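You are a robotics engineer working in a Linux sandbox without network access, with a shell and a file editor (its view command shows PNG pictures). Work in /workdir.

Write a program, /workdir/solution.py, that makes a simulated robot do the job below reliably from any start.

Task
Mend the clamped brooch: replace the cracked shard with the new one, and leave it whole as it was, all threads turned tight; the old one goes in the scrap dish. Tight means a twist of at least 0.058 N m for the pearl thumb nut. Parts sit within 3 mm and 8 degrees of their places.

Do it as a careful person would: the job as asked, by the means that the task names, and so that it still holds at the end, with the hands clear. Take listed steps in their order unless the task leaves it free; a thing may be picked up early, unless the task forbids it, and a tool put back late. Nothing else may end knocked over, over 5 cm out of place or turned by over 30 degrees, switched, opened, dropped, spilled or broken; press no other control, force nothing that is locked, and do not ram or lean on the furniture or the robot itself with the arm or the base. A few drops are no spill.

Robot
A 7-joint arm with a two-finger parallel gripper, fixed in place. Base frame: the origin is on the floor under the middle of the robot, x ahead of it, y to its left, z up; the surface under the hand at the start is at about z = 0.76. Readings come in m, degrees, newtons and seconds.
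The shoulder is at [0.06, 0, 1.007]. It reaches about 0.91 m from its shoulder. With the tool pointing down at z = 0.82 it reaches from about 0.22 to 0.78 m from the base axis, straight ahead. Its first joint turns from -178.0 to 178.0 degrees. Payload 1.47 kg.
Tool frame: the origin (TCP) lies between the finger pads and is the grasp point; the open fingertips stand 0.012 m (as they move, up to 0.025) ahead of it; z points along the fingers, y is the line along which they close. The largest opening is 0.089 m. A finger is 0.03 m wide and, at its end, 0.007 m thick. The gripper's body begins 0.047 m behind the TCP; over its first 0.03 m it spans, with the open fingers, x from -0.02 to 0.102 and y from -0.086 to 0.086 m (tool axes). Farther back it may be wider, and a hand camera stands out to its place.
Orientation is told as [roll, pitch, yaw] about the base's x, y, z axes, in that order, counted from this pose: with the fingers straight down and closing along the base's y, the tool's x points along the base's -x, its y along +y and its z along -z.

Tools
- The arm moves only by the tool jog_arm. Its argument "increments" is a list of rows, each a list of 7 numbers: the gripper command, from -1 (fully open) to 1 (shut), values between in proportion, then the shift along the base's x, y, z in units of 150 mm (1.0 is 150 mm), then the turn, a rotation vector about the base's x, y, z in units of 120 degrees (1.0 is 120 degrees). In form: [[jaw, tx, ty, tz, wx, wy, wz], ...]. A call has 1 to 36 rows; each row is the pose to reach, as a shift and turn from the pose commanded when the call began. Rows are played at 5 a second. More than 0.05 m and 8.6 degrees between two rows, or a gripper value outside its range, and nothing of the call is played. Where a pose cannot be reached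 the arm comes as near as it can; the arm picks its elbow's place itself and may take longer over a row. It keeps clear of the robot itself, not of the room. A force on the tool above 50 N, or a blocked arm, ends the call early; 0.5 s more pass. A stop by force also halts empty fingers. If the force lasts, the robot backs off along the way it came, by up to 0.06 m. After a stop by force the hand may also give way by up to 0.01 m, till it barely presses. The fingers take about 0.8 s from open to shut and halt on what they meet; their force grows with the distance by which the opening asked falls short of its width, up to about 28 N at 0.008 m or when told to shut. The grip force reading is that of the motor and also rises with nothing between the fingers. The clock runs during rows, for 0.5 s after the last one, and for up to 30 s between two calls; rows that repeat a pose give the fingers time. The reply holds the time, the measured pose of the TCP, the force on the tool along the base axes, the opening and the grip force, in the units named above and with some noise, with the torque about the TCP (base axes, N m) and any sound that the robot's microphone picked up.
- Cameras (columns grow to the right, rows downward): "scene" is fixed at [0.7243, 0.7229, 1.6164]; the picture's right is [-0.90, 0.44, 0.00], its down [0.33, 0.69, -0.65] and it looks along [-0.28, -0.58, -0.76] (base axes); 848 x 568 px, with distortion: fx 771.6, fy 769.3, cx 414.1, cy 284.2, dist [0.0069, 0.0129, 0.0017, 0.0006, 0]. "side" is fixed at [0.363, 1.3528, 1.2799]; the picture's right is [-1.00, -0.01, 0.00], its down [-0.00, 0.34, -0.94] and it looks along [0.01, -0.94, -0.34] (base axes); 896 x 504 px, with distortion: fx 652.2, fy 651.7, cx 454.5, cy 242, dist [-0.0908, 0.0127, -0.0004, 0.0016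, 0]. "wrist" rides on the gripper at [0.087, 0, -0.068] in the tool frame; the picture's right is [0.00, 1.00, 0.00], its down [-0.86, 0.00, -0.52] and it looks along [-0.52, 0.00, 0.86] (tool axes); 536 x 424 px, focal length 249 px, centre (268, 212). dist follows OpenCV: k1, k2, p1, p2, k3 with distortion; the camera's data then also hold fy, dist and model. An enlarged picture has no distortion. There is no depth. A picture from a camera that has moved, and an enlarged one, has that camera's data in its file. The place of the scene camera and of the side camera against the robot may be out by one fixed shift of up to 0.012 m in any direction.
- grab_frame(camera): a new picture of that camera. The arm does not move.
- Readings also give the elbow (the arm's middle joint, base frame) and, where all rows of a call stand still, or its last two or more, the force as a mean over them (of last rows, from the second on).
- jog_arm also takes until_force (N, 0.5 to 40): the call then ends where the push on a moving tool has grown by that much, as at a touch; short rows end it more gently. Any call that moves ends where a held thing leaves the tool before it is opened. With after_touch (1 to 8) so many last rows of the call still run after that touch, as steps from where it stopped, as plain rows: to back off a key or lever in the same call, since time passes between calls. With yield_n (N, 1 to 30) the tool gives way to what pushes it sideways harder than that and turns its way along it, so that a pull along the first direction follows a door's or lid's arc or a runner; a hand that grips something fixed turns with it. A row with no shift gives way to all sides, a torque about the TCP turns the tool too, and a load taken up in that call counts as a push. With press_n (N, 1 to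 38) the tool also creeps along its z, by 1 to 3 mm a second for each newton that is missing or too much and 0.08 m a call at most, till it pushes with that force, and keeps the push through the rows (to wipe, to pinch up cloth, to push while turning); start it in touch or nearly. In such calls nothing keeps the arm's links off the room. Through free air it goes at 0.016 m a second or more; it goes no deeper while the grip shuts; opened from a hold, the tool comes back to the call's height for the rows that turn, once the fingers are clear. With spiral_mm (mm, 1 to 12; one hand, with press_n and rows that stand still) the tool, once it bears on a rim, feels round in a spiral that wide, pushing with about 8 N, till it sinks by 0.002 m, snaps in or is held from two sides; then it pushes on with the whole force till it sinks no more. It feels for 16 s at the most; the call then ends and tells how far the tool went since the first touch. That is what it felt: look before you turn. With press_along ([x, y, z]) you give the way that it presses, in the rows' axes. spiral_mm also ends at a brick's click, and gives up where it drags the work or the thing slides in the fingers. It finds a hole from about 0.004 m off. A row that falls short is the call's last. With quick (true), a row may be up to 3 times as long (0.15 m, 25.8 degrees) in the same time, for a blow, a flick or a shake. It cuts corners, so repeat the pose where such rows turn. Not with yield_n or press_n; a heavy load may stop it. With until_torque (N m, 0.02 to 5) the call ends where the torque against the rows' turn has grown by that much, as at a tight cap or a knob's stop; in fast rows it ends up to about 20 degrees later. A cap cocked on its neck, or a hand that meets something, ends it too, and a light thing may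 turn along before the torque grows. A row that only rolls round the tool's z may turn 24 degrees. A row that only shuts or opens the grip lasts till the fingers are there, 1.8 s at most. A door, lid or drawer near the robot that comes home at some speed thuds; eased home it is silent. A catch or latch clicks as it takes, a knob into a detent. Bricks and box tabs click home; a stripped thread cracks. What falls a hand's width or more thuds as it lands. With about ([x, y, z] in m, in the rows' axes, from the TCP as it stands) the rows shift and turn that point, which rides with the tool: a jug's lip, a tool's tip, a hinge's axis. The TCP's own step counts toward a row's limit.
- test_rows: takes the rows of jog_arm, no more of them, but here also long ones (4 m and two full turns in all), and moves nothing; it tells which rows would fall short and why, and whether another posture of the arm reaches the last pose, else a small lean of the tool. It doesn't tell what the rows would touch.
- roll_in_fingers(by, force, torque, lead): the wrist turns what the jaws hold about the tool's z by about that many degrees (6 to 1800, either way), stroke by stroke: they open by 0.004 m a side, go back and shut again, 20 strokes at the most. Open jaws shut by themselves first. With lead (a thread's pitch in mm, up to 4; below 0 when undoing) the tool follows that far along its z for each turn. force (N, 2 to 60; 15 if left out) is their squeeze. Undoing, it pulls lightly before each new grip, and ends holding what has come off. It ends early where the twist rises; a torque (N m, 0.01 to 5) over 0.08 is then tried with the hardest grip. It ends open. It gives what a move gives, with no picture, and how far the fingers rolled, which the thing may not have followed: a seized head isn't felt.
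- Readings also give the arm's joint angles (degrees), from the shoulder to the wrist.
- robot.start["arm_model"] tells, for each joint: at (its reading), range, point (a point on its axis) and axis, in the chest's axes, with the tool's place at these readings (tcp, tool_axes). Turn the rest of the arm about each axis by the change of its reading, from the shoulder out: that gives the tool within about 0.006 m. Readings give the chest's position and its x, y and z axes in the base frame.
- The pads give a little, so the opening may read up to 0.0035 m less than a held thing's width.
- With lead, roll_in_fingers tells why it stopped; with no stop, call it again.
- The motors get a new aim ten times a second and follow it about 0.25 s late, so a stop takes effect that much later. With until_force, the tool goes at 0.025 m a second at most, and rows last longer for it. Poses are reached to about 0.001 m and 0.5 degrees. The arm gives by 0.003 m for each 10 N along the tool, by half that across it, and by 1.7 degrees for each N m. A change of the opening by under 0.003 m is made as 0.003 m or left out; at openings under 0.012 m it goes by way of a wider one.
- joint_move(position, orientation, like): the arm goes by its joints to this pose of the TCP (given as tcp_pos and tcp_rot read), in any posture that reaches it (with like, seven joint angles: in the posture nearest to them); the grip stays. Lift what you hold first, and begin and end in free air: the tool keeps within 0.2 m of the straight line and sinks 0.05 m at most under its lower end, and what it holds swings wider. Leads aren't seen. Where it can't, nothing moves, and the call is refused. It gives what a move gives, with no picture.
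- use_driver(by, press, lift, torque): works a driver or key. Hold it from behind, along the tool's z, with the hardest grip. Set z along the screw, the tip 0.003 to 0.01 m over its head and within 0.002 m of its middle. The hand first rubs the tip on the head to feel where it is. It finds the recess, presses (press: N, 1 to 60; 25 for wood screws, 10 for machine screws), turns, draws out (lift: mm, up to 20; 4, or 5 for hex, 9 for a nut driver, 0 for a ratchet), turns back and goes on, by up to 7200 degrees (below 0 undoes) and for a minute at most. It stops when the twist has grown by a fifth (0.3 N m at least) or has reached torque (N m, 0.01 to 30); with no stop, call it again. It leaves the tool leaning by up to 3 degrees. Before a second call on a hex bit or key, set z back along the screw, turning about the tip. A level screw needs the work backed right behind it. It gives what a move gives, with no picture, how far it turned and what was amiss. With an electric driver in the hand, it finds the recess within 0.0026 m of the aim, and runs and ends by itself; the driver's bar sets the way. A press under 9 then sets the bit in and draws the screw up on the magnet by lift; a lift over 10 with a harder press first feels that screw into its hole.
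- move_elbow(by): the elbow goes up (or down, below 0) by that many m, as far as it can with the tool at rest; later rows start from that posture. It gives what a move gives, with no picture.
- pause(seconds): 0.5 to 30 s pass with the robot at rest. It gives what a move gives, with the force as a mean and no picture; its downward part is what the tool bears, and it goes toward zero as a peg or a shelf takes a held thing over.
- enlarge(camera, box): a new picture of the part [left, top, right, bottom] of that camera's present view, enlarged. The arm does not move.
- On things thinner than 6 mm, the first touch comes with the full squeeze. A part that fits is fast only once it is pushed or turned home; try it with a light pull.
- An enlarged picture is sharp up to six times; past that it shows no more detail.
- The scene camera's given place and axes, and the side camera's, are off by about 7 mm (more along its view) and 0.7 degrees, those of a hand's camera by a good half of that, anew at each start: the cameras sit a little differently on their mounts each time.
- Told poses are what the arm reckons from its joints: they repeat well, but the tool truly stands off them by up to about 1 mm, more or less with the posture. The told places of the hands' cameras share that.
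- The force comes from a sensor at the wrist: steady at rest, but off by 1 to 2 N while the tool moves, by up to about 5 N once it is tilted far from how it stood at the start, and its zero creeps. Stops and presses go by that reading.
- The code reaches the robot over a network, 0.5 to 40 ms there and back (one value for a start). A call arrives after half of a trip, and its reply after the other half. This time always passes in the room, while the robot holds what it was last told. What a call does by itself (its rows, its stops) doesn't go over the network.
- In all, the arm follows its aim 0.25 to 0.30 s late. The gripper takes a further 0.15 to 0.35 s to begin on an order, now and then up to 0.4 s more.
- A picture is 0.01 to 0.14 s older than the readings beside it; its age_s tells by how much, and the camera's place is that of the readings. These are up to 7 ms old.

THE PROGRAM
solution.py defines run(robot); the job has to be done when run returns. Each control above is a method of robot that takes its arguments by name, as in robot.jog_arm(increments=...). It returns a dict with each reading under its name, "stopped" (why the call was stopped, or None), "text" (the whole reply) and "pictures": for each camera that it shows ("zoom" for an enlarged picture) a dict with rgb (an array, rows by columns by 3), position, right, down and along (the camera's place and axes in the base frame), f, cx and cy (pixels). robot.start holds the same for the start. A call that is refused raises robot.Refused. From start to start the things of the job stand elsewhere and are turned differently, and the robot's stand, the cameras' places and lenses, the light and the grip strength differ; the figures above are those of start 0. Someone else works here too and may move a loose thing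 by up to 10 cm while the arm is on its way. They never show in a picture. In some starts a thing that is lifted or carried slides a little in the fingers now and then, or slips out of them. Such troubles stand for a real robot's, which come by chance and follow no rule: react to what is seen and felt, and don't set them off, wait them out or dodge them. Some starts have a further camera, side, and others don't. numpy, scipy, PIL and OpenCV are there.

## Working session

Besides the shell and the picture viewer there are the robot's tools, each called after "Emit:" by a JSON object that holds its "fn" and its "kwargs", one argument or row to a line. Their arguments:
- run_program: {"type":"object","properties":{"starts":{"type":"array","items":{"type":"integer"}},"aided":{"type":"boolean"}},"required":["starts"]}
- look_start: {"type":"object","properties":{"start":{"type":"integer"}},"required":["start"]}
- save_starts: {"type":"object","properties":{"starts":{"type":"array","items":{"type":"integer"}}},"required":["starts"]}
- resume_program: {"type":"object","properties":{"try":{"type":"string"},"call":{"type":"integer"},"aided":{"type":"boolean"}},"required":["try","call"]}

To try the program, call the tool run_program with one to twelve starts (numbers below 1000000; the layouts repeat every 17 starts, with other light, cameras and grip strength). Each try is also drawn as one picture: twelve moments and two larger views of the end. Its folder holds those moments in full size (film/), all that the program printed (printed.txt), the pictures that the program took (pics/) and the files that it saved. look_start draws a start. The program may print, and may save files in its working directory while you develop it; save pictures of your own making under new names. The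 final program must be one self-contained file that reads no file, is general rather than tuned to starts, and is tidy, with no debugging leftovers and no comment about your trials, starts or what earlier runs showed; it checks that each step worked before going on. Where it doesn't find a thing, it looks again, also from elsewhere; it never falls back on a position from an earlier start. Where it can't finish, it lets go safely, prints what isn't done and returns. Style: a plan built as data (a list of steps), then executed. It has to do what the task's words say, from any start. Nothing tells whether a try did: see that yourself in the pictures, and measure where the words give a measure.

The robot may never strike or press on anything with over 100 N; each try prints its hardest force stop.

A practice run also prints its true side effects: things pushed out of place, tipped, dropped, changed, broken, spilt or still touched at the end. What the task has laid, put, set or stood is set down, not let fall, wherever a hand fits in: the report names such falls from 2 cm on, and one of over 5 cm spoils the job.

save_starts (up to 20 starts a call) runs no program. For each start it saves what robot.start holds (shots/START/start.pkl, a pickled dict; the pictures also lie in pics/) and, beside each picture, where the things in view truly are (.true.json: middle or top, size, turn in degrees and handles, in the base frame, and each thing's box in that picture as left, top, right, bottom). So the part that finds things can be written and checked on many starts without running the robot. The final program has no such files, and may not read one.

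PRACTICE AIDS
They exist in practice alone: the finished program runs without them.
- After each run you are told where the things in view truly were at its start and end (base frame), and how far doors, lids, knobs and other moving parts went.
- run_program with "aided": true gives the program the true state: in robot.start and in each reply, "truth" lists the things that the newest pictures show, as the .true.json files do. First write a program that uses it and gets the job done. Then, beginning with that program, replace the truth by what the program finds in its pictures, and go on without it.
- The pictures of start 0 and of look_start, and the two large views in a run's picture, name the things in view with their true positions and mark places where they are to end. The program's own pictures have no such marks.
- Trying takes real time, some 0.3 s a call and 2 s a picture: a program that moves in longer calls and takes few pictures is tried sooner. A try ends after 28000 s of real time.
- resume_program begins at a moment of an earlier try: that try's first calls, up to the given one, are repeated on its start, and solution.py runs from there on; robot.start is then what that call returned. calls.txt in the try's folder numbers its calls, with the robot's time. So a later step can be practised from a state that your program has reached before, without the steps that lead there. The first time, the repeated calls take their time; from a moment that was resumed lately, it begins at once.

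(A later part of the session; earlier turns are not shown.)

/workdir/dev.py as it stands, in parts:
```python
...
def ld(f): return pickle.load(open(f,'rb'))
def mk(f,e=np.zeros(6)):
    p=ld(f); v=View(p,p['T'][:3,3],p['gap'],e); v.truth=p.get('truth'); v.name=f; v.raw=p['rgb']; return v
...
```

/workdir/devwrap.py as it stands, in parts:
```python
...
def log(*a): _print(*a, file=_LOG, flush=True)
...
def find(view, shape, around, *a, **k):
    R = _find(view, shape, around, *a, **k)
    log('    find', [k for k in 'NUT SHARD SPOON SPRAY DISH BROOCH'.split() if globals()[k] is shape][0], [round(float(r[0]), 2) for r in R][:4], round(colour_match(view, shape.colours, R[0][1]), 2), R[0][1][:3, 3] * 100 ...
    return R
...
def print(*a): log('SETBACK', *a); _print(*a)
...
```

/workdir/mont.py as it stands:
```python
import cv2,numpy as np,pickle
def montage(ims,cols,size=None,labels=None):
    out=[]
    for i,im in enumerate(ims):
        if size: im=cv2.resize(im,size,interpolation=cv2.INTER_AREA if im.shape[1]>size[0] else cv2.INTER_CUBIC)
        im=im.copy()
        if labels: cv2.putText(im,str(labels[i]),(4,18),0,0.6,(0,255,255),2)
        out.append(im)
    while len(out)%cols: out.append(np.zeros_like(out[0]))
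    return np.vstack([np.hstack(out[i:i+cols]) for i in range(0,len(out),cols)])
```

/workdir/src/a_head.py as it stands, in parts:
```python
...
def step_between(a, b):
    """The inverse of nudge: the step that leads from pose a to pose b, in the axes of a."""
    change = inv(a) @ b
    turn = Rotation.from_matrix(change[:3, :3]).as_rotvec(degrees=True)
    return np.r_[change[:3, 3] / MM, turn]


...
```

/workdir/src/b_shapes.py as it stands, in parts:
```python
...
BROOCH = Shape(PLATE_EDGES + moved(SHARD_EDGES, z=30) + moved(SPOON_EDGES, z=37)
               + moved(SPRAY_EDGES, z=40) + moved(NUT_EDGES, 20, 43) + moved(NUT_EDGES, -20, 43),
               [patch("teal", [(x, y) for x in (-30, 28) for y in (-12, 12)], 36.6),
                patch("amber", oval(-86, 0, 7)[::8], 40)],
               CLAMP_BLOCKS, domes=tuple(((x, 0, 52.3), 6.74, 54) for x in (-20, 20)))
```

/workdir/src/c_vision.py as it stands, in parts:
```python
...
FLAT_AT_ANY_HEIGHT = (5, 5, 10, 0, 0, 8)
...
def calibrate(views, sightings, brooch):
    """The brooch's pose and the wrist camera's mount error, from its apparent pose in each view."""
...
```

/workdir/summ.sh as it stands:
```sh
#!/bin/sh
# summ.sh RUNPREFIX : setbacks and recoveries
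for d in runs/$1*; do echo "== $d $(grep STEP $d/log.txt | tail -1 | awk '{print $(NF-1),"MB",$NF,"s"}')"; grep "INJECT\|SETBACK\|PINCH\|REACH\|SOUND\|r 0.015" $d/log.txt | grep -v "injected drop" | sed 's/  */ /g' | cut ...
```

Emit:
{"fn": "run_program", "kwargs": {
  "starts": [323,331,333,334],
  "aided": true
}}

```text
start 323: the program ran to its end; ended at 1417 s after 797 calls; force stops 0; side effects: sb nut0 on the floor; polishing cloth was pushed out of place; picture: runs/031_start323/film.png
truly, at the start (base frame, m): new shard middle [0.352, 0.211, 0.774], turned -79.0 degrees; jewelled spoon middle [0.45, 0.335, 0.798], turned -90.0 degrees; leaf spray middle [0.45, 0.363, 0.806], turned -90.0 degrees; pearl thumb nut middle [0.45, 0.383, 0.811], turned -90.0 degrees; pearl thumb nut middle [0.45, 0.343, 0.811], turned -90.0 degrees; cracked shard middle [0.45, 0.363, 0.793], turned -90.0 degrees; scrap dish top [0.341, 0.446, 0.764], turned -87.0 degrees; shard rest middle [0.352, 0.211, 0.765], turned -83.0 degrees; wood blank middle [0.55, 0.1, 0.763], turned -87.0 degrees; wood blank middle [0.55, 0.21, 0.763], turned -94.0 degrees; sponge middle [0.65, 0.12, 0.776]; scrap dish middle [0.341, 0.446, 0.768], turned -87.0 degrees
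truly, at the end (base frame, m): new shard middle [0.45, 0.362, 0.793], turned -90.0 degrees; jewelled spoon middle [0.451, 0.336, 0.798], turned -90.0 degrees; leaf spray middle [0.45, 0.362, 0.806], turned -90.0 degrees; pearl thumb nut middle [-0.2, 0.3, 0.008], turned -93.0 degrees; pearl thumb nut middle [0.45, 0.343, 0.811], turned -79.0 degrees; cracked shard middle [0.34, 0.447, 0.767], turned -90.0 degrees; scrap dish top [0.341, 0.446, 0.764], turned -87.0 degrees; shard rest middle [0.352, 0.211, 0.765], turned -83.0 degrees; wood blank middle [0.55, 0.21, 0.763], turned -94.0 degrees; polishing cloth middle [0.516, 0.398, 0.768], its own corners [[0.456, 0.475, 0.761], [0.458, 0.353, 0.797], [0.56, 0.317, 0.761], [0.591, 0.453, 0.761]], 83% lying open; scrap dish middle [0.341, 0.446, 0.768], turned -87.0 degrees; wood blank middle [0.55, 0.1, 0.763], turned -87.0 degrees; sponge middle [0.65, 0.12, 0.776]; glue brush middle [0.735, 0.18, 0.765], turned -82.0 degrees; pliers middle [0.748, 0.418, 0.768], turned -85.0 degrees; magnifying glass middle [0.84, 0.23, 0.769], turned -86.0 degrees
truly, parts that move: dial turns from 0 (shut) to 355 (open) degrees: 0 at the start, 0 to 0 on the way, 0 at the end; cement box flap turns from 0 (shut) to 150 (open) degrees: -0 at the start, -0 to -0 on the way, -0 at the end
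set aside inner nut: injected drop
set aside leaf spray: injected drop
set aside spoon: injected drop
mount spoon: injected drop
mount leaf spray: injected drop
screw on inner nut: injected drop
screw on outer nut: injected drop
screw on outer nut: stopped in row 9: the held thing left the tool; the commanded pose is now the measured one
screw on outer nut: stopped in row 8: the held thing left the tool; the commanded pose is now the measured one
screw on outer nut: stopped in row 9: the held thing left the tool; the commanded pose is now the measured one
screw on outer nut: the fingers met something above the outer nut
Not done: screw on outer nut, prove tight inner nut, prove tight outer nut, inspect

start 331: the program ran to its end; ended at 291 s after 157 calls; force stops 0; side effects: none; picture: runs/031_start331/film.png
truly, at the start (base frame, m): new shard middle [0.363, 0.296, 0.774], turned -71.0 degrees; jewelled spoon middle [0.45, 0.385, 0.798], turned -90.0 degrees; leaf spray middle [0.45, 0.413, 0.806], turned -90.0 degrees; pearl thumb nut middle [0.45, 0.433, 0.811], turned -90.0 degrees; pearl thumb nut middle [0.45, 0.393, 0.811], turned -90.0 degrees; cracked shard middle [0.45, 0.413, 0.793], turned -90.0 degrees; scrap dish top [0.338, 0.494, 0.764], turned -87.0 degrees; wood blank middle [0.55, 0.15, 0.763], turned -87.0 degrees; wood blank middle [0.55, 0.26, 0.763], turned -94.0 degrees; shard rest middle [0.363, 0.296, 0.765], turned -75.0 degrees; sponge middle [0.65, 0.17, 0.776]; glue brush middle [0.735, 0.23, 0.765], turned -82.0 degrees; cement box flap middle [0.72, -0.004, 0.771], turned to -0.0 degrees (shut 0.0, open 150.0); cement box middle [0.767, -0.028, 0.783], turned -27.0 degrees
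truly, at the end (base frame, m): new shard middle [0.363, 0.296, 0.774], turned -71.0 degrees; jewelled spoon middle [0.45, 0.385, 0.798], turned -90.0 degrees; leaf spray middle [0.45, 0.413, 0.806], turned -90.0 degrees; pearl thumb nut middle [0.575, 0.393, 0.768], turned -135.0 degrees; pearl thumb nut middle [0.45, 0.393, 0.811], turned -90.0 degrees; cracked shard middle [0.45, 0.413, 0.793], turned -90.0 degrees; scrap dish top [0.338, 0.494, 0.764], turned -87.0 degrees; shard rest middle [0.363, 0.296, 0.765], turned -75.0 degrees; wood blank middle [0.55, 0.26, 0.763], turned -94.0 degrees; scrap dish middle [0.338, 0.494, 0.768], turned -87.0 degrees; wood blank middle [0.55, 0.15, 0.763], turned -87.0 degrees; polishing cloth middle [0.61, 0.49, 0.761], its own corners [[0.532, 0.553, 0.761], [0.546, 0.415, 0.761], [0.684, 0.431, 0.761], [0.668, 0.568, 0.761]], 96% lying open; sponge middle [0.65, 0.17, 0.776]; glue brush middle [0.735, 0.23, 0.765], turned -82.0 degrees; pliers middle [0.748, 0.468, 0.768], turned -85.0 degrees; magnifying glass middle [0.84, 0.28, 0.769], turned -86.0 degrees
truly, parts that move: cement box flap turns from 0 (shut) to 150 (open) degrees: -0 at the start, -0 to -0 on the way, -0 at the end; dial turns from 0 (shut) to 355 (open) degrees: 0 at the start, 0 to 0 on the way, 0 at the end
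set aside outer nut: injected drop
set aside outer nut: the fingers met something above the outer nut
set aside outer nut: the fingers met something above the outer nut
set aside outer nut: stopped in row 9: the held thing left the tool; the commanded pose is now the measured one
set aside outer nut: the fingers met something above the outer nut
Not done: set aside outer nut, set aside inner nut, set aside leaf spray, set aside spoon, scrap cracked shard, mount new shard, mount spoon, mount leaf spray, screw on inner nut, screw on outer nut, prove tight inner nut, prove tight outer nut, inspect

start 333: the program ran to its end; ended at 332 s after 182 calls; force stops 0; side effects: none; picture: runs/031_start333/film.png
truly, at the start (base frame, m): new shard middle [0.293, 0.34, 0.774], turned -97.0 degrees; jewelled spoon middle [0.4, 0.385, 0.798], turned -90.0 degrees; leaf spray middle [0.4, 0.413, 0.806], turned -90.0 degrees; pearl thumb nut middle [0.4, 0.433, 0.811], turned -90.0 degrees; pearl thumb nut middle [0.4, 0.393, 0.811], turned -90.0 degrees; cracked shard middle [0.4, 0.413, 0.793], turned -90.0 degrees; scrap dish top [0.314, 0.51, 0.764], turned -89.0 degrees; wood blank middle [0.5, 0.15, 0.763], turned -87.0 degrees; sponge middle [0.6, 0.17, 0.776]; wood blank middle [0.5, 0.26, 0.763], turned -94.0 degrees; cement box flap middle [0.67, -0.004, 0.771], turned to -0.0 degrees (shut 0.0, open 150.0); shard rest middle [0.293, 0.34, 0.765], turned -101.0 degrees
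truly, at the end (base frame, m): new shard middle [0.293, 0.34, 0.774], turned -97.0 degrees; jewelled spoon middle [0.4, 0.385, 0.798], turned -90.0 degrees; leaf spray middle [0.4, 0.413, 0.806], turned -90.0 degrees; pearl thumb nut middle [0.394, -0.035, 0.768], turned -109.0 degrees; pearl thumb nut middle [0.4, 0.393, 0.811], turned -90.0 degrees; cracked shard middle [0.4, 0.413, 0.793], turned -90.0 degrees; scrap dish top [0.314, 0.51, 0.764], turned -89.0 degrees; wood blank middle [0.5, 0.15, 0.763], turned -87.0 degrees; cement box flap middle [0.67, -0.004, 0.771], turned to -0.0 degrees (shut 0.0, open 150.0); sponge middle [0.6, 0.17, 0.776]; paper sheet middle [0.63, -0.202, 0.76], its own corners [[0.491, -0.025, 0.76], [0.491, -0.38, 0.76], [0.77, -0.38, 0.76], [0.77, -0.025, 0.76]], 100% lying open; wood blank middle [0.5, 0.26, 0.763], turned -94.0 degrees; cement box middle [0.717, -0.028, 0.783], turned -27.0 degrees; shard rest middle [0.293, 0.34, 0.765], turned -101.0 degrees; glue brush middle [0.685, 0.23, 0.765], turned -82.0 degrees
truly, parts that move: cement box flap turns from 0 (shut) to 150 (open) degrees: -0 at the start, -0 to -0 on the way, -0 at the end; dial turns from 0 (shut) to 355 (open) degrees: 0 at the start, 0 to 0 on the way, 0 at the end
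set aside outer nut: injected drop
set aside outer nut: the outer nut has been moved
set aside outer nut: the outer nut is not to be seen between the fingers
set aside outer nut: the outer nut is not to be seen between the fingers
set aside outer nut: the outer nut is not to be seen between the fingers
Not done: set aside outer nut, set aside inner nut, set aside leaf spray, set aside spoon, scrap cracked shard, mount new shard, mount spoon, mount leaf spray, screw on inner nut, screw on outer nut, prove tight inner nut, prove tight outer nut, inspect

start 334: the program ran to its end; ended at 1257 s after 631 calls; force stops 0; side effects: none; picture: runs/031_start334/film.png
truly, at the start (base frame, m): new shard middle [0.54, -0.02, 0.774], turned -131.0 degrees; jewelled spoon middle [0.626, -0.081, 0.798], turned -135.0 degrees; leaf spray middle [0.646, -0.062, 0.806], turned -135.0 degrees; pearl thumb nut middle [0.66, -0.047, 0.811], turned -135.0 degrees; pearl thumb nut middle [0.631, -0.076, 0.811], turned -135.0 degrees; cracked shard middle [0.646, -0.062, 0.793], turned -135.0 degrees; scrap dish top [0.646, 0.071, 0.764], turned -137.0 degrees; wood blank middle [0.53, -0.318, 0.763], turned -132.0 degrees; wood blank middle [0.608, -0.24, 0.763], turned -139.0 degrees; sponge middle [0.615, -0.375, 0.776]; shard rest middle [0.54, -0.02, 0.765], turned -135.0 degrees; cement box flap middle [0.542, -0.547, 0.771], turned to -0.0 degrees (shut 0.0, open 150.0)
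truly, at the end (base frame, m): new shard middle [0.645, -0.062, 0.793], turned -135.0 degrees; jewelled spoon middle [0.626, -0.081, 0.798], turned -135.0 degrees; leaf spray middle [0.646, -0.062, 0.806], turned -136.0 degrees; pearl thumb nut middle [0.66, -0.047, 0.811], turned -130.0 degrees; pearl thumb nut middle [0.631, -0.076, 0.811], turned -81.0 degrees; cracked shard middle [0.645, 0.072, 0.767], turned -142.0 degrees; scrap dish top [0.646, 0.071, 0.764], turned -137.0 degrees; shard rest middle [0.54, -0.02, 0.765], turned -135.0 degrees; wood blank middle [0.608, -0.24, 0.763], turned -139.0 degrees; scrap dish middle [0.646, 0.071, 0.768], turned -137.0 degrees; polishing cloth middle [0.813, -0.12, 0.761], its own corners [[0.802, -0.021, 0.761], [0.715, -0.128, 0.761], [0.824, -0.214, 0.761], [0.91, -0.106, 0.761]], 96% lying open; wood blank middle [0.53, -0.318, 0.763], turned -132.0 degrees; sponge middle [0.615, -0.375, 0.776]; pliers middle [0.895, -0.233, 0.768], turned -130.0 degrees; glue brush middle [0.718, -0.392, 0.765], turned -127.0 degrees; magnifying glass middle [0.827, -0.431, 0.769], turned -131.0 degrees
truly, parts that move: cement box flap turns from 0 (shut) to 150 (open) degrees: -0 at the start, -0 to -0 on the way, -0 at the end; dial turns from 0 (shut) to 355 (open) degrees: 0 at the start, 0 to 0 on the way, 0 at the end
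set aside outer nut: injected drop
set aside spoon: injected drop
scrap cracked shard: injected drop
mount new shard: injected drop
mount spoon: injected drop
mount leaf spray: injected drop
screw on outer nut: injected drop
screw on outer nut: the outer nut is not to be seen between the fingers
screw on outer nut: the outer nut is not squarely between the fingers
screw on outer nut: the outer nut is not squarely between the fingers
The brooch is mended.
```

```bash
cd /workdir && ./summ.sh 031
```

```text
== runs/031_start323 230 MB 1413.2 s
INJECT drop inner nut at [-39.7 -72.3 73.2]
 ANYHOW r 0.015 [0.69, 0.69, 0.55, 0.42, 0.4] [533. 329. 768.2] yaw 0 tilt 90 n [86.7 49.8 0. ]
 PINCH at [-1.2 -0. 5.5] open 27 roll 0 turn -60 lay 60 room 7.4
INJECT drop leaf spray at [ 9.9 -88.2 17.6]
 ANYHOW r 0.015 [0.72, 0.71, 0.63, 0.49, 0.46] [537.2 373.1 766.2] yaw 90 tilt 1 n [ -1.9 -0.4 100. ]
INJECT drop spoon at [-187.1 -0.2 72. ]
 ANYHOW r 0.015 [0.79, 0.79, 0.79, 0.78, 0.69] [450.4 153. 768.7] yaw 90 tilt 2 n [-0.4 4.1 99.9]
INJECT moved scrap dish 67
 ANYHOW r 0.015 [0.74, 0.52, 0.49, 0.44, 0.43] [341.1 446.4 765.8] yaw -87 tilt 2 n [ 3.2 -1.6 99.9]
INJECT moved new shard 71
 ANYHOW r 0.015 [0.84, 0.84, 0.84, 0.83, 0.83] [352.4 210.5 776. ] yaw 101 tilt 0 n [ -0.1 0. 100. ]
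INJECT drop spoon at [-148.6 0.5 71.8]
 ANYHOW r 0.015 [0.8, 0.8, 0.79, 0.79, 0.79] [451.5 195.1 774.5] yaw 77 tilt 3 n [-2. -5.3 99.8]
INJECT drop leaf spray at [ 0.4 -0.4 54.3]
 ANYHOW r 0.015 [0.75, 0.75, 0.5, 0.48, 0.48] [450.6 362.9 805.7] yaw 90 tilt 0 n [ 0.8 -0.4 100. ]
INJECT drop inner nut at [-48. -95.8 69.9]
 ANYHOW r 0.015 [0.75, 0.55, 0.46, 0.43, 0.42] [543.1 304.8 767. ] yaw -105 tilt 90 n [-17.7 -98.4 0. ]
 PINCH at [-1.2 -0. 5.5] open 27 roll 0 turn 170 lay 60 room 6.2
INJECT drop outer nut at [-53.9 151.2 70. ]
 ANYHOW r 0.015 [0.59, 0.58, 0.5, 0.49, 0.45] [450.6 272.5 792. ] yaw 75 tilt 0 n [ 0. 0. 100.]
 ANYHOW r 0.015 [0.61, 0.57, 0.55, 0.49, 0.49] [449.9 360.1 800.1] yaw 90 tilt 0 n [ 0. 0. 100.]
 PINCH at [-0. -0. 6.7] open 27 roll 0 turn 0 lay 0 room -2.4
SETBACK screw on outer nut: stopped in row 9: the held thing left the tool; the commanded pose is now the measured one
 ANYHOW r 0.015 [0.59, 0.47, 0.47, 0.46, 0.45] [450.9 272.7 792.2] yaw 105 tilt 0 n [ 0. 0. 100.]
 ANYHOW r 0.015 [0.63, 0.62, 0.57, 0.47, 0.43] [450. 359.8 800. ] yaw 90 tilt 0 n [ 0. 0. 100.]
 PINCH at [ 0. -0. 6.7] open 27 roll 0 turn 0 lay 0 room -2.5
SETBACK screw on outer nut: stopped in row 8: the held thing left the tool; the commanded pose is now the measured one
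 ANYHOW r 0.015 [0.59, 0.55, 0.51, 0.51, 0.47] [450.8 272.6 792.3] yaw 105 tilt 0 n [ 0. 0. 100.]
 ANYHOW r 0.015 [0.59, 0.56, 0.56, 0.5, 0.45] [450.4 360.2 800. ] yaw 60 tilt 0 n [ 0. 0. 100.]
 ANYHOW r 0.015 [0.47, 0.41, 0.4, 0.39, 0.38] [451.3 413. 794.8] yaw -165 tilt 0 n [ 0. 0. 100.]
 ANYHOW r 0.015 [0.47, 0.46, 0.45, 0.43, 0.41] [465.1 237.4 765.5] yaw 90 tilt 90 n [ 4.3 99.9 0. ]
 ANYHOW r 0.015 [0.48, 0.48, 0.46, 0.45, 0.43] [431.3 238. 767.7] yaw 75 tilt 90 n [ 2.3 100. 0. ]
 ANYHOW r 0.015 [0.46, 0.45, 0.44, 0.42, 0.41] [343.9 508.3 775. ] yaw -90 tilt 90 n [ -0.6 -100. 0. ]
 ANYHOW r 0.015 [0.45, 0.43, 0.43, 0.41, 0.39] [329.6 505.8 768.1] yaw -90 tilt 90 n [ 2.3 -100. 0. ]
 ANYHOW r 0.015 [0.43, 0.39, 0.38, 0.38, 0.32] [442. 433.8 774.6] yaw -105 tilt 90 n [-20.2 -97.9 0. ]
 PINCH at [ 0. -0. 6.7] open 27 roll 0 turn 0 lay 0 room -2.5
SETBACK screw on outer nut: stopped in row 9: the held thing left the tool; the commanded pose is now the measured one
 ANYHOW r 0.015 [0.59, 0.57, 0.51, 0.49, 0.46] [450.7 272.6 792.1] yaw 105 tilt 0 n [ 0. 0. 100.]
 ANYHOW r 0.015 [0.55, 0.55, 0.49, 0.49, 0.47] [457.4 363.8 811.1] yaw 180 tilt 90 n [-97.4 -22.7 0. ]
 ANYHOW r 0.015 [0.46, 0.42, 0.4, 0.38, 0.37] [450.9 412.8 794.4] yaw -75 tilt 0 n [ 0. 0. 100.]
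 ANYHOW r 0.015 [0.47, 0.43, 0.43, 0.41, 0.4] [465.1 237.6 765.6] yaw 90 tilt 90 n [ 5.3 99.9 0. ]
 ANYHOW r 0.015 [0.48, 0.48, 0.46, 0.44, 0.43] [431.4 237.7 767.3] yaw 75 tilt 90 n [ 3.1 100. 0. ]
 ANYHOW r 0.015 [0.45, 0.44, 0.44, 0.43, 0.43] [333.9 506.7 770.6] yaw -90 tilt 90 n [ 0.6 -100. 0. ]
 ANYHOW r 0.015 [0.45, 0.45, 0.44, 0.44, 0.42] [344.4 508.1 774.6] yaw -90 tilt 90 n [ 1.5 -100. 0. ]
 ANYHOW r 0.015 [0.43, 0.43, 0.42, 0.41, 0.37] [327.9 506.2 771.3] yaw -90 tilt 90 n [ 2.1 -100. 0. ]
 ANYHOW r 0.015 [0.44, 0.44, 0.43, 0.42, 0.4] [349.4 507.7 772.8] yaw -90 tilt 90 n [ 4.1 -99.9 0. ]
 ANYHOW r 0.015 [0.41, 0.41, 0.39, 0.35, 0.34] [447.9 411.2 799.7] yaw 15 tilt 90 n [90.2 43.2 0. ]
 ANYHOW r 0.015 [0.41, 0.4, 0.4, 0.38, 0.36] [441.9 433.5 775.2] yaw -90 tilt 90 n [-18.5 -98.3 0. ]
 PINCH at [-0. -0. 6.7] open 27 roll 0 turn 0 lay 0 room -13.2
SETBACK screw on outer nut: the fingers met something above the outer nut
SETBACK Not done: screw on outer nut, prove tight inner nut, prove tight outer nut, inspect
== runs/031_start331 230 MB 287.5 s
INJECT drop outer nut at [ -4.4 -28.6 73.5]
 ANYHOW r 0.015 [0.62, 0.56, 0.54, 0.53, 0.52] [449.8 323. 792. ] yaw 45 tilt 0 n [ 0. 0. 100.]
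 PINCH at [ 0. -0. 6.7] open 27 roll 0 turn 0 lay 0 room -13.0
SETBACK set aside outer nut: the fingers met something above the outer nut
 ANYHOW r 0.015 [0.63, 0.56, 0.53, 0.52, 0.51] [449.8 322.6 791.5] yaw 45 tilt 0 n [ 0. 0. 100.]
 PINCH at [ 0. -0. 6.7] open 27 roll 0 turn 0 lay 0 room -13.6
SETBACK set aside outer nut: the fingers met something above the outer nut
 ANYHOW r 0.015 [0.61, 0.54, 0.47, 0.47, 0.46] [449.5 410.3 798.2] yaw 120 tilt 0 n [ 0. 0. 100.]
 PINCH at [-0. -0. 6.7] open 27 roll 0 turn 0 lay 0 room -4.1
SETBACK set aside outer nut: stopped in row 9: the held thing left the tool; the commanded pose is now the measured one
 ANYHOW r 0.015 [0.62, 0.53, 0.53, 0.52, 0.5] [449.6 322.4 791.5] yaw 45 tilt 0 n [ 0. 0. 100.]
 PINCH at [0. 0. 6.7] open 27 roll 0 turn 0 lay 0 room -13.6
SETBACK set aside outer nut: the fingers met something above the outer nut
SETBACK Not done: set aside outer nut, set aside inner nut, set aside leaf spray, set aside spoon, scrap cracked shard, mount new shard, mount spoon, 
== runs/031_start333 230 MB 327.4 s
INJECT drop outer nut at [-14. -40.3 72.8]
 ANYHOW r 0.015 [0.66, 0.66, 0.43, 0.42, 0.39] [465.2 407.4 770.8] yaw 75 tilt 0 n [ 0. 0. 100.]
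 PINCH at [-0. 0. 6.7] open 27 roll 0 turn -45 lay 0 room 10.5
SETBACK set aside outer nut: the outer nut has been moved
 ANYHOW r 0.015 [0.68, 0.67, 0.46, 0.46, 0.35] [393.3 -35.1 770.8] yaw -165 tilt 0 n [ 0. 0. 100.]
SETBACK set aside outer nut: the outer nut is not to be seen between the fingers
 ANYHOW r 0.015 [0.68, 0.67, 0.47, 0.46, 0.41] [393.6 -35. 770.4] yaw -165 tilt 0 n [ 0. 0. 100.]
SETBACK set aside outer nut: the outer nut is not to be seen between the fingers
 ANYHOW r 0.015 [0.68, 0.47, 0.46, 0.4, 0.34] [393.8 -35.1 770.5] yaw -30 tilt 0 n [ 0. 0. 100.]
SETBACK set aside outer nut: the outer nut is not to be seen between the fingers
SETBACK Not done: set aside outer nut, set aside inner nut, set aside leaf spray, set aside spoon, scrap cracked shard, mount new shard, mount spoon, 
== runs/031_start334 229 MB 1254.3 s
INJECT drop outer nut at [-125.3 120.2 70.7]
 ANYHOW r 0.015 [0.85, 0.84, 0.47, 0.45, 0.44] [471.9 -64.9 765.5] yaw -105 tilt 0 n [ 0. 0. 100.]
INJECT drop spoon at [-186.2 64.6 71.4]
 ANYHOW r 0.015 [0.89, 0.89, 0.89, 0.81, 0.76] [ 472.6 -176.5 768.6] yaw 74 tilt 6 n [-9. 6.5 99.4]
 PINCH at [-35. -0. 2.7] open 27 roll 6 turn 30 lay 2 room 2.4
INJECT drop cracked shard at [93.4 92.8 73.3]
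 ANYHOW r 0.015 [0.77, 0.77, 0.75, 0.66, 0.57] [644.5 71.9 769. ] yaw 38 tilt 2 n [ 0.6 -3.8 99.9]
INJECT drop new shard at [ 0.6 0.2 54.1]
 ANYHOW r 0.015 [0.87, 0.87, 0.86, 0.86, 0.85] [645.6 -61.2 794.9] yaw 44 tilt 0 n [ 0.4 -0.5 100. ]
INJECT drop spoon at [-111.5 37.6 72.3]
 ANYHOW r 0.015 [0.88, 0.88, 0.88, 0.88, 0.59] [ 522.4 -128.4 768. ] yaw 48 tilt 2 n [ 3.2 2.4 99.9]
INJECT drop leaf spray at [-226.9 1.1 47.3]
 ANYHOW r 0.015 [0.69, 0.69, 0.51, 0.48, 0.46] [ 480.4 -222.1 765.9] yaw 65 tilt 1 n [ 0.2 -1.1 100. ]
 PINCH at [-0. -0. 6.7] open 27 roll 0 turn -45 lay 0 room 4.6
INJECT drop outer nut at [-96.8 96.2 69.3]
 ANYHOW r 0.015 [0.69, 0.44, 0.43, 0.4, 0.37] [502.1 -82.8 770.3] yaw -105 tilt 0 n [ 0. 0. 100.]
SETBACK screw on outer nut: the outer nut is not to be seen between the fingers
 ANYHOW r 0.015 [0.68, 0.66, 0.44, 0.43, 0.41] [502.5 -83.2 770.4] yaw -105 tilt 0 n [ 0. 0. 100.]
SETBACK screw on outer nut: the outer nut is not squarely between the fingers
SETBACK screw on outer nut: the outer nut is not squarely between the fingers
 ANYHOW r 0.015 [0.72, 0.7, 0.57, 0.51, 0.5] [734.1 -24.9 768.1] yaw -150 tilt 90 n [-90.6 -42.4 0. ]
 PINCH at [-1.2 -0. 5.5] open 27 roll 0 turn 160 lay 60 room 7.4
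SETBACK The brooch is mended.
```

```bash
cd /workdir && export OMP_NUM_THREADS=1; grep -B12 "r 0.015" runs/031_start333/log.txt | grep "LOOK\|ANYHOW" | cut -c1-120 | head -20; grep -n "TRUTH" runs/031_start33[13]/log.txt | cut -c1-200 | head; cat show.py
```

```text
  LOOK 13 call 81
  LOOK 14 call 83
  LOOK 15 call 85
    ANYHOW r 0.1 [0.71, 0.54, 0.54, 0.52, 0.49] [465.3 407.4 770.7] yaw -150 tilt 0 n [  0.   0. 100.]
  LOOK 16 call 87
  LOOK 17 call 89
  LOOK 18 call 91
    ANYHOW r 0.015 [0.66, 0.66, 0.43, 0.42, 0.39] [465.2 407.4 770.8] yaw 75 tilt 0 n [  0.   0. 100.]
  LOOK 21 call 118
  LOOK 22 call 120
  LOOK 23 call 122
    ANYHOW r 0.1 [0.65, 0.49, 0.47, 0.43, 0.41] [393.3 -35.3 770.3] yaw -150 tilt 0 n [  0.   0. 100.]
  LOOK 24 call 124
  LOOK 25 call 126
  LOOK 26 call 128
    ANYHOW r 0.015 [0.68, 0.67, 0.46, 0.46, 0.35] [393.3 -35.1 770.8] yaw -165 tilt 0 n [  0.   0. 100.]
  LOOK 29 call 140
  LOOK 30 call 142
  LOOK 31 call 144
    ANYHOW r 0.1 [0.66, 0.49, 0.46, 0.41, 0.4] [393.8 -35.2 770.3] yaw -150 tilt 0 n [  0.   0. 100.]
runs/031_start331/log.txt:118:    TRUTH [([0.575, 0.393, 0.768], -135.0, 90), ([0.45, 0.393, 0.811], -90.0, 0)]
runs/031_start331/log.txt:142:    TRUTH [([0.575, 0.393, 0.768], -135.0, 90), ([0.45, 0.393, 0.811], -90.0, 0)]
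runs/031_start331/log.txt:166:    TRUTH [([0.575, 0.393, 0.768], -135.0, 90), ([0.45, 0.393, 0.811], -90.0, 0)]
runs/031_start331/log.txt:193:    TRUTH [([0.575, 0.393, 0.768], -135.0, 90), ([0.45, 0.393, 0.811], -90.0, 0)]
runs/031_start333/log.txt:119:    TRUTH [([0.465, 0.407, 0.768], -110.0, 180), ([0.4, 0.393, 0.811], -90.0, 0)]
runs/031_start333/log.txt:163:    TRUTH [([0.393, -0.035, 0.768], -110.0, 180), ([0.4, 0.393, 0.811], -90.0, 0)]
runs/031_start333/log.txt:191:    TRUTH [([0.393, -0.035, 0.768], -110.0, 180), ([0.4, 0.393, 0.811], -90.0, 0)]
runs/031_start333/log.txt:219:    TRUTH [([0.394, -0.035, 0.768], -109.0, 180), ([0.4, 0.393, 0.811], -90.0, 0)]
import sys,glob,pickle,cv2
from mont import montage
# show.py cols w  pattern...
cols=int(sys.argv[1]); w=int(sys.argv[2]); F=[f for p in sys.argv[3:] for f in sorted(glob.glob(p))]
cv2.imwrite('v/a.png',montage([pickle.load(open(f,'rb'))['rgb'][...,::-1] for f in F],cols,(w,w*424//536),[f.split('start')[1][:-4] for f in F]))
```

```bash
cd /workdir && python3 show.py 3 440 'runs/031_start333/01[678].pkl' 'runs/031_start333/02[456].pkl' && echo ok
```

```text
ok
```

View /workdir/v/a.png

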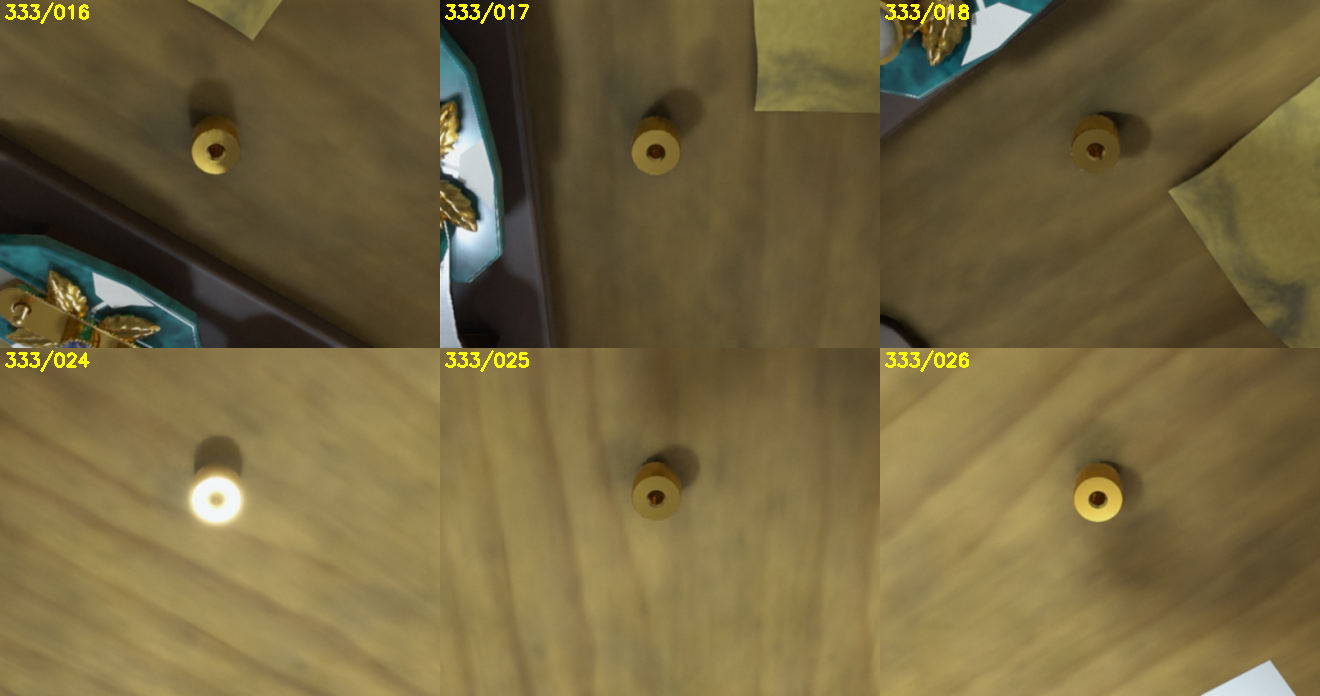

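```bash
cd /workdir && export OMP_NUM_THREADS=1; grep "find NUT\|SETBACK\|INJECT\|PINCH" runs/031_start333/log.txt | cut -c1-130; echo; sed -n '/STEP screw on outer/,$p' runs/031_start334/log.txt | grep "find NUT\|SETBACK\|INJECT\|PINCH\|TRUTH" | cut -c1-150; echo; cat runs/030_start3{10,17,18,20}/log.txt | grep "find " | awk '{gsub(/[][,]/,""); n=NF; k=$2; s=$3; c=$(n-6); if(!(k in lo)||s<lo[k])lo[k]=s; if(!(k in lc)||c<lc[k])lc[k]=c} END {for(k in lo) print k,lo[k],lc[k]}'
```

```text
    find NUT [0.93, 0.93, 0.39, 0.39] 0.65 [399.7 433.4 803. ] [ 0.4  0.1 -0. ]
INJECT drop outer nut at [-14.  -40.3  72.8]
SETBACK set aside outer nut: injected drop
    PINCH at [-0.   0.   6.7] open 27 roll 0 turn -45 lay 0 room 10.5
    find NUT [0.61, 0.6, 0.41, 0.14] 0.5 [393.2 -37.8 760. ] [-2.8 -0.5  0. ]
    find NUT [0.51, 0.48, 0.22, 0.21] 0.57 [392.2 -39.5 760. ] [-1.7  1.   0. ]
SETBACK set aside outer nut: the outer nut has been moved
    find NUT [0.62, 0.62, 0.15, 0.12] 0.51 [392.9 -34.1 765.8] [ 1.   0.3 -0. ]
    find NUT [0.57, 0.57, 0.19, 0.18] 0.58 [393.5 -34.2 765.8] [ 0.9 -0.3 -0. ]
SETBACK set aside outer nut: the outer nut is not to be seen between the fingers
    find NUT [0.64, 0.64, 0.16, 0.15] 0.5 [393.6 -34.3 765.4] [ 0.7  0.  -0. ]
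    find NUT [0.59, 0.58, 0.24, 0.24] 0.58 [393.8 -34.3 765.4] [ 0.7 -0.2 -0. ]
SETBACK set aside outer nut: the outer nut is not to be seen between the fingers
    find NUT [0.63, 0.63, 0.14, 0.14] 0.49 [393.8 -34.3 765.5] [ 0.7 -0.  -0. ]
    find NUT [0.59, 0.57, 0.26, 0.26] 0.5 [394.4 -34.3 765.5] [ 0.8 -0.6 -0. ]
SETBACK set aside outer nut: the outer nut is not to be seen between the fingers
SETBACK Not done: set aside outer nut, set aside inner nut, set aside leaf spray, set aside spoon, scrap cracked shard, mount new 

    find NUT [0.95, 0.95, 0.38, 0.12] 0.81 [433.1 -69.4 759.8] [-1.4 -0.1  0. ]
    find NUT [0.98, 0.98, 0.33, 0.33] 0.81 [433.3 -69.1 759.8] [0.3 0.  0. ]
    find NUT [0.98, 0.98, 0.24, 0.15] 0.75 [433.1 -68.9 759.8] [0.4 0.3 0. ]
INJECT drop outer nut at [-96.8  96.2  69.3]
SETBACK screw on outer nut: injected drop
    TRUTH [([0.502, -0.083, 0.768], 37.0, 180), ([0.631, -0.076, 0.811], -80.0, 0)]
    find NUT [0.66, 0.66, 0.15, 0.15] 0.5 [502.6 -82.5 765.3] [ 0.6 -0.1  0. ]
    find NUT [0.59, 0.57, 0.21, 0.19] 0.5 [503.  -82.7 765.3] [ 0.7 -0.6  0. ]
SETBACK screw on outer nut: the outer nut is not to be seen between the fingers
    TRUTH [([0.503, -0.083, 0.768], 36.0, 180), ([0.631, -0.076, 0.811], -80.0, 0)]
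    find NUT [0.64, 0.62, 0.2, 0.14] 0.5 [503.2 -82.4 765.4] [1.  0.1 0. ]
    find NUT [0.61, 0.58, 0.24, 0.2] 0.5 [503.6 -82.7 765.4] [ 1.1 -0.4  0. ]
    find NUT [0.69, 0.67, 0.38, 0.3] 0.67 [658.7 -46.9 814.2] [-0.3  0.4 -0. ]
SETBACK screw on outer nut: the outer nut is not squarely between the fingers
SETBACK screw on outer nut: the outer nut is not squarely between the fingers
    TRUTH [([0.731, -0.027, 0.768], -67.0, 90), ([0.631, -0.076, 0.811], -80.0, 0)]
    PINCH at [-1.2 -0.   5.5] open 27 roll 0 turn 160 lay 60 room 7.4
    find NUT [0.96, 0.42, 0.34, 0.22] 0.81 [ 311.4 -366.7  759.8] [-3.4  0.1  0. ]
    find NUT [0.97, 0.97, 0.23, 0.23] 0.81 [ 311.4 -366.4  759.8] [0.1 0.2 0. ]
    find NUT [0.99, 0.99, 0.26, 0.15] 0.75 [ 311.4 -366.6  759.8] [0.1 0.  0. ]
    find NUT [0.96, 0.96, 0.41, 0.35] 0.68 [660.  -46.2 813.4] [ 0. -0. -0.]
    find NUT [0.92, 0.9, 0.57, 0.47] 0.66 [631.3 -75.2 802.8] [-0.4 -0.1  0. ]
    find NUT [0.97, 0.96, 0.48, 0.26] 0.67 [659.7 -46.7 802.8] [-0.  -0.1  0. ]
SETBACK The brooch is mended.

NUT 0.87 0.56
SPRAY 0.78 0.52
SPOON 0.82 0.85
DISH 0.3 0.5
BROOCH 0.45 0.69
SHARD 0.36 0.48
find brooch STEP
```

```bash
cd /workdir && for d in runs/030_start3{10,17,18,20} runs/031_* runs/027_*; do echo -n "${d#runs/} B: "; grep "find BROOCH" $d/log.txt | awk '{gsub(/[][,]/,""); printf "%s ",$3}'; echo -n " S: "; sed -n '/STEP scrap/,$p' $d/log.txt | grep "find SHARD" | awk '{gsub(/[][,]/,""); printf "%s ",$3}';  echo -n " D: "; sed -n '/STEP scrap/,$p' $d/log.txt | grep "find DISH" | awk '{gsub(/[][,]/,""); printf "%s ",$3}'; echo; done
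```

```text
030_start310 B: 0.72 0.68 0.6 0.63 0.68 0.68 0.45  S: 0.83 0.9 0.88 0.91 0.81 0.83 0.92  D: 0.84 0.84 
030_start317 B: 0.67 0.71 0.63 0.66 0.69 0.7 0.56  S: 0.83 0.88 0.94 0.91 0.88 0.85 0.92  D: 0.84 0.88 
030_start318 B: 0.69 0.75 0.6 0.69 0.48 0.72 0.57  S: 0.8 0.88 0.93 0.89 0.87 0.86 0.9  D: 0.88 0.81 
030_start320 B: 0.67 0.71 0.59 0.65 0.62 0.7 0.6  S: 0.82 0.83 0.94 0.82 0.87 0.84 0.88  D: 0.89 0.83 
031_start323 B: 0.64 0.67 0.25 0.63 0.67 0.67  S: 0.8 0.8 0.05 0.83 0.82 0.85 0.91  D: 0.27 0.68 
031_start331 B: 0.68 0.69 0.61 0.63 0.69 0.69  S:  D: 
031_start333 B: 0.71 0.68 0.57 0.66 0.68 0.66  S:  D: 
031_start334 B: 0.68 0.7 0.64 0.65 0.69 0.69 0.59  S: 0.83 0.91 0.91 0.89 0.82 0.83 0.82 0.91  D: 0.87 
027_start200 B: 0.69 0.68 0.26 0.59 0.34 0.3 0.63  S: 0.83 0.62 0.88 0.41 0.85 0.86 0.82 0.82 0.9  D: 0.82 0.75 
027_start201 B: 0.7 0.73 0.61 0.64 0.67 0.7  S: 0.8 0.26 0.51 0.45 0.19 0.52 0.44 0.42 0.22 0.47 0.3 0.34 0.51 0.22 0.51 0.5 0.22 0.52 0.44 0.39 0.19 0.15 0.48 0.34 0.33 0.31 0.53 0.24 0.5 0.49 0.53 0.44 0.38 0.23 0.47 0.33 0.36 0.33 0.56 0.25 0.52 0.47 0.24 0.51 0.43 0.42 0.25 0.47 0.36 0.35 0.51  D: 
027_start202 B: 0.7 0.73 0.29 0.66 0.72 0.7 0.64  S: 0.82 0.72 0.9 0.4 0.85 0.92 0.87 0.85 0.92  D: 0.88 0.88 
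027_start203 B: 0.72 0.7 0.62 0.64 0.68 0.69 0.63  S: 0.82 0.75 0.86 0.45 0.93 0.88 0.84 0.83 0.9  D: 0.88 0.86 
027_start206 B: 0.69 0.7 0.62 0.66 0.71 0.68 0.53  S: 0.81 0.69 0.83 0.42 0.9 0.88 0.87 0.85 0.91  D: 0.85 0.67 
027_start210 B: 0.65 0.66 0.56 0.6 0.62 0.65 0.63  S: 0.81 0.67 0.84 0.43 0.89 0.88 0.85 0.86 0.89  D: 0.88 0.79 
027_start211 B: 0.71 0.74 0.68 0.65 0.7 0.72 0.59  S: 0.83 0.74 0.88 0.43 0.93 0.9 0.85 0.85 0.91  D: 0.86 0.87 
027_start213 B: 0.66 0.67 0.63 0.64 0.69 0.68 0.63  S: 0.85 0.7 0.85 0.45 0.93 0.9 0.88 0.86 0.92  D: 0.87 0.89 
```

```bash
cd /workdir && export OMP_NUM_THREADS=1 OPENBLAS_NUM_THREADS=1; cat > t14.py <<'E'
from dev import *
import os
ims=[]
for run in sorted(glob.glob('runs/02[357]_*')+glob.glob('runs/03[01]_*')):
    f=glob.glob(run+'/state02_*'); g=glob.glob(run+'/state03_*')
    if not f or not g: continue
    st=ld(f[0]); B0=st['brooch']; B1=ld(g[0])
    L=open(run+'/log.txt').read().split('STEP measure brooch')[1].split('STEP')[0]
    ids=[int(l.split()[1]) for l in L.splitlines() if 'LOOK' in l][:5]
    V=[mk(f'{run}/{i:03d}.pkl') for i in ids]
    S=[find(v,BROOCH,B0,0.018,4,1,FLAT_AT_ANY_HEIGHT)[0] for v in V]
    B,e,sc=calibrate(V,[s[1] for s in S],B0)
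    print(run[5:],[round(float(s[0]),2) for s in S],'cal',round(sc,2),'e',e.round(1),'dB',step_between(B1['brooch'],B)[[0,1,5]].round(1),'B0',step_between(B0,B)[[0,1,5]].round(1))
E
timeout 560 python3 t14.py; ls runs/030_start310/*.pkl | tail -1; python3 show.py 2 600 $(ls runs/030_start310/*.pkl | tail -1) $(ls runs/030_start320/*.pkl | tail -1)
```

```text
023_start103 [0.66, 0.63, 0.64, 0.68, 0.68] cal 0.64 e [-5.2  4.7  0.7  0.2 -0.2 -0.2] dB [ 0. -0.  0.] B0 [-4.   6.3  0.1]
023_start113 [0.73, 0.6, 0.65, 0.66, 0.72] cal 0.66 e [-0.5 -0.4 -2.4 -0.2 -0.   0.7] dB [ 0.  0. -0.] B0 [-0.1 -0.1 -0.5]
023_start124 [0.69, 0.61, 0.64, 0.7, 0.69] cal 0.62 e [-2.3 -1.4 -9.   0.3 -0.1  0.5] dB [-0.1  0.  -0. ] B0 [ 5.2  3.1 -0.5]
023_start139 [0.73, 0.6, 0.68, 0.66, 0.72] cal 0.64 e [-2.9 -1.   8.6  0.2  0.1  0.3] dB [ 0.  -0.1 -0.2] B0 [-0.3  2.  -0.3]
025_start120 [0.66, 0.65, 0.63, 0.7, 0.68] cal 0.65 e [-2.3 -0.8 -0.2  0.  -0.2  0.2] dB [0. 0. 0.] B0 [ 0.6  2.9 -0.2]
025_start141 [0.69, 0.63, 0.65, 0.68, 0.7] cal 0.68 e [-4.6 -0.3  3.6 -0.2  0.4  0.1] dB [-0. -0.  0.] B0 [-2.9  2.8  0.1]
025_start145 [0.69, 0.64, 0.63, 0.69, 0.69] cal 0.6 e [-1.2 -1.1  0.1 -0.   0.7  0.4] dB [0. 0. 0.] B0 [-0.1 -1.   0. ]
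025_start156 [0.72, 0.61, 0.67, 0.68, 0.71] cal 0.67 e [ 1.5  0.1 -3.2  0.2 -0.   0.6] dB [-0. -0. -0.] B0 [ 1.9 -2.2 -0.5]
027_start200 [0.68, 0.2, 0.56, 0.34, 0.4] cal 0.49 e [-2.7 -4.9 12.  -0.4 -0.  -0.2] dB [ 1.2  2.1 -0. ] B0 [-3.9  3.2  0. ]
027_start201 [0.73, 0.61, 0.64, 0.67, 0.7] cal 0.65 e [ 1.9 -1.4 -0.4 -0.3 -0.   0. ] dB [-0.  0. -0.] B0 [ 1.6 -1.6  0.1]
027_start202 [0.73, 0.6, 0.66, 0.72, 0.7] cal 0.69 e [ 2.4  0.6  8.1  0.1 -0.1  0.1] dB [-0. -0.  0.] B0 [-4.7 -2.1 -0.1]
027_start203 [0.7, 0.62, 0.64, 0.68, 0.69] cal 0.66 e [-0.9 -3.4 -5.2  0.4 -0.  -0. ] dB [ 0. -0. -0.] B0 [6.5 0.8 0.1]
027_start206 [0.7, 0.62, 0.66, 0.71, 0.68] cal 0.66 e [ 2.4  0.5  2.5  0.2  0.2 -0.2] dB [-0.  0.  0.] B0 [-1.4 -2.9  0.3]
027_start210 [0.66, 0.56, 0.6, 0.62, 0.65] cal 0.61 e [-1.   4.6  2.  -0.6  0.1 -0.4] dB [ 0. -0. -0.] B0 [-7.2  1.   0.4]
027_start211 [0.74, 0.68, 0.66, 0.7, 0.72] cal 0.69 e [ 1.1 -1.4  7.3  0.2  0.   0. ] dB [-0.  0.  0.] B0 [-2.2 -1.4  0. ]
027_start213 [0.67, 0.63, 0.64, 0.69, 0.68] cal 0.66 e [-0.5  4.5  1.  -0.2 -0.4  0.4] dB [-0. -0. -0.] B0 [-5.8  2.2 -0.5]
030_start310 [0.68, 0.6, 0.63, 0.68, 0.68] cal 0.63 e [-0.9  3.8  3.8  0.6 -0.3 -0.5] dB [ 0.  0. -0.] B0 [-3.   2.2  0.3]
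030_start317 [0.71, 0.63, 0.66, 0.69, 0.7] cal 0.63 e [ 0.7  4.9  6.2  0.2 -0.2  0.7] dB [-0. -0. -0.] B0 [-6.3  0.9 -0.5]
030_start318 [0.75, 0.6, 0.69, 0.48, 0.72] cal 0.68 e [-0.  -2.   7.   0.   0.5  0.1] dB [0. 0. 0.] B0 [-1.3 -1.7  0.5]
030_start320 [0.71, 0.59, 0.65, 0.62, 0.7] cal 0.63 e [ 0.9 -3.9 -7.4  0.1  0.4  0.2] dB [ 0.  0. -0.] B0 [ 7.1 -2.9  0.1]
031_start323 [0.67, 0.25, 0.63, 0.67, 0.67] cal 0.63 e [ 2.5  3.  10.6 -0.1 -0.2 -0.8] dB [-0.  0. -0.] B0 [-8.8 -1.6  0.8]
031_start331 [0.69, 0.61, 0.63, 0.69, 0.69] cal 0.66 e [-2.2 -1.3  1.3 -0.   0.1 -0.5] dB [0. 0. 0.] B0 [-0.3  2.8  0.5]
031_start333 [0.68, 0.57, 0.66, 0.68, 0.66] cal 0.64 e [ 1.1  4.9  3.5  0.1 -0.   0.4] dB [ 0. -0.  0.] B0 [-5.7 -1.2 -0.2]
031_start334 [0.7, 0.64, 0.65, 0.69, 0.69] cal 0.66 e [ 2.6 -2.2 -9.1 -0.3  0.1 -0.2] dB [0. 0. 0.] B0 [ 4.7 -3.2  0.2]
runs/030_start310/046.pkl
```

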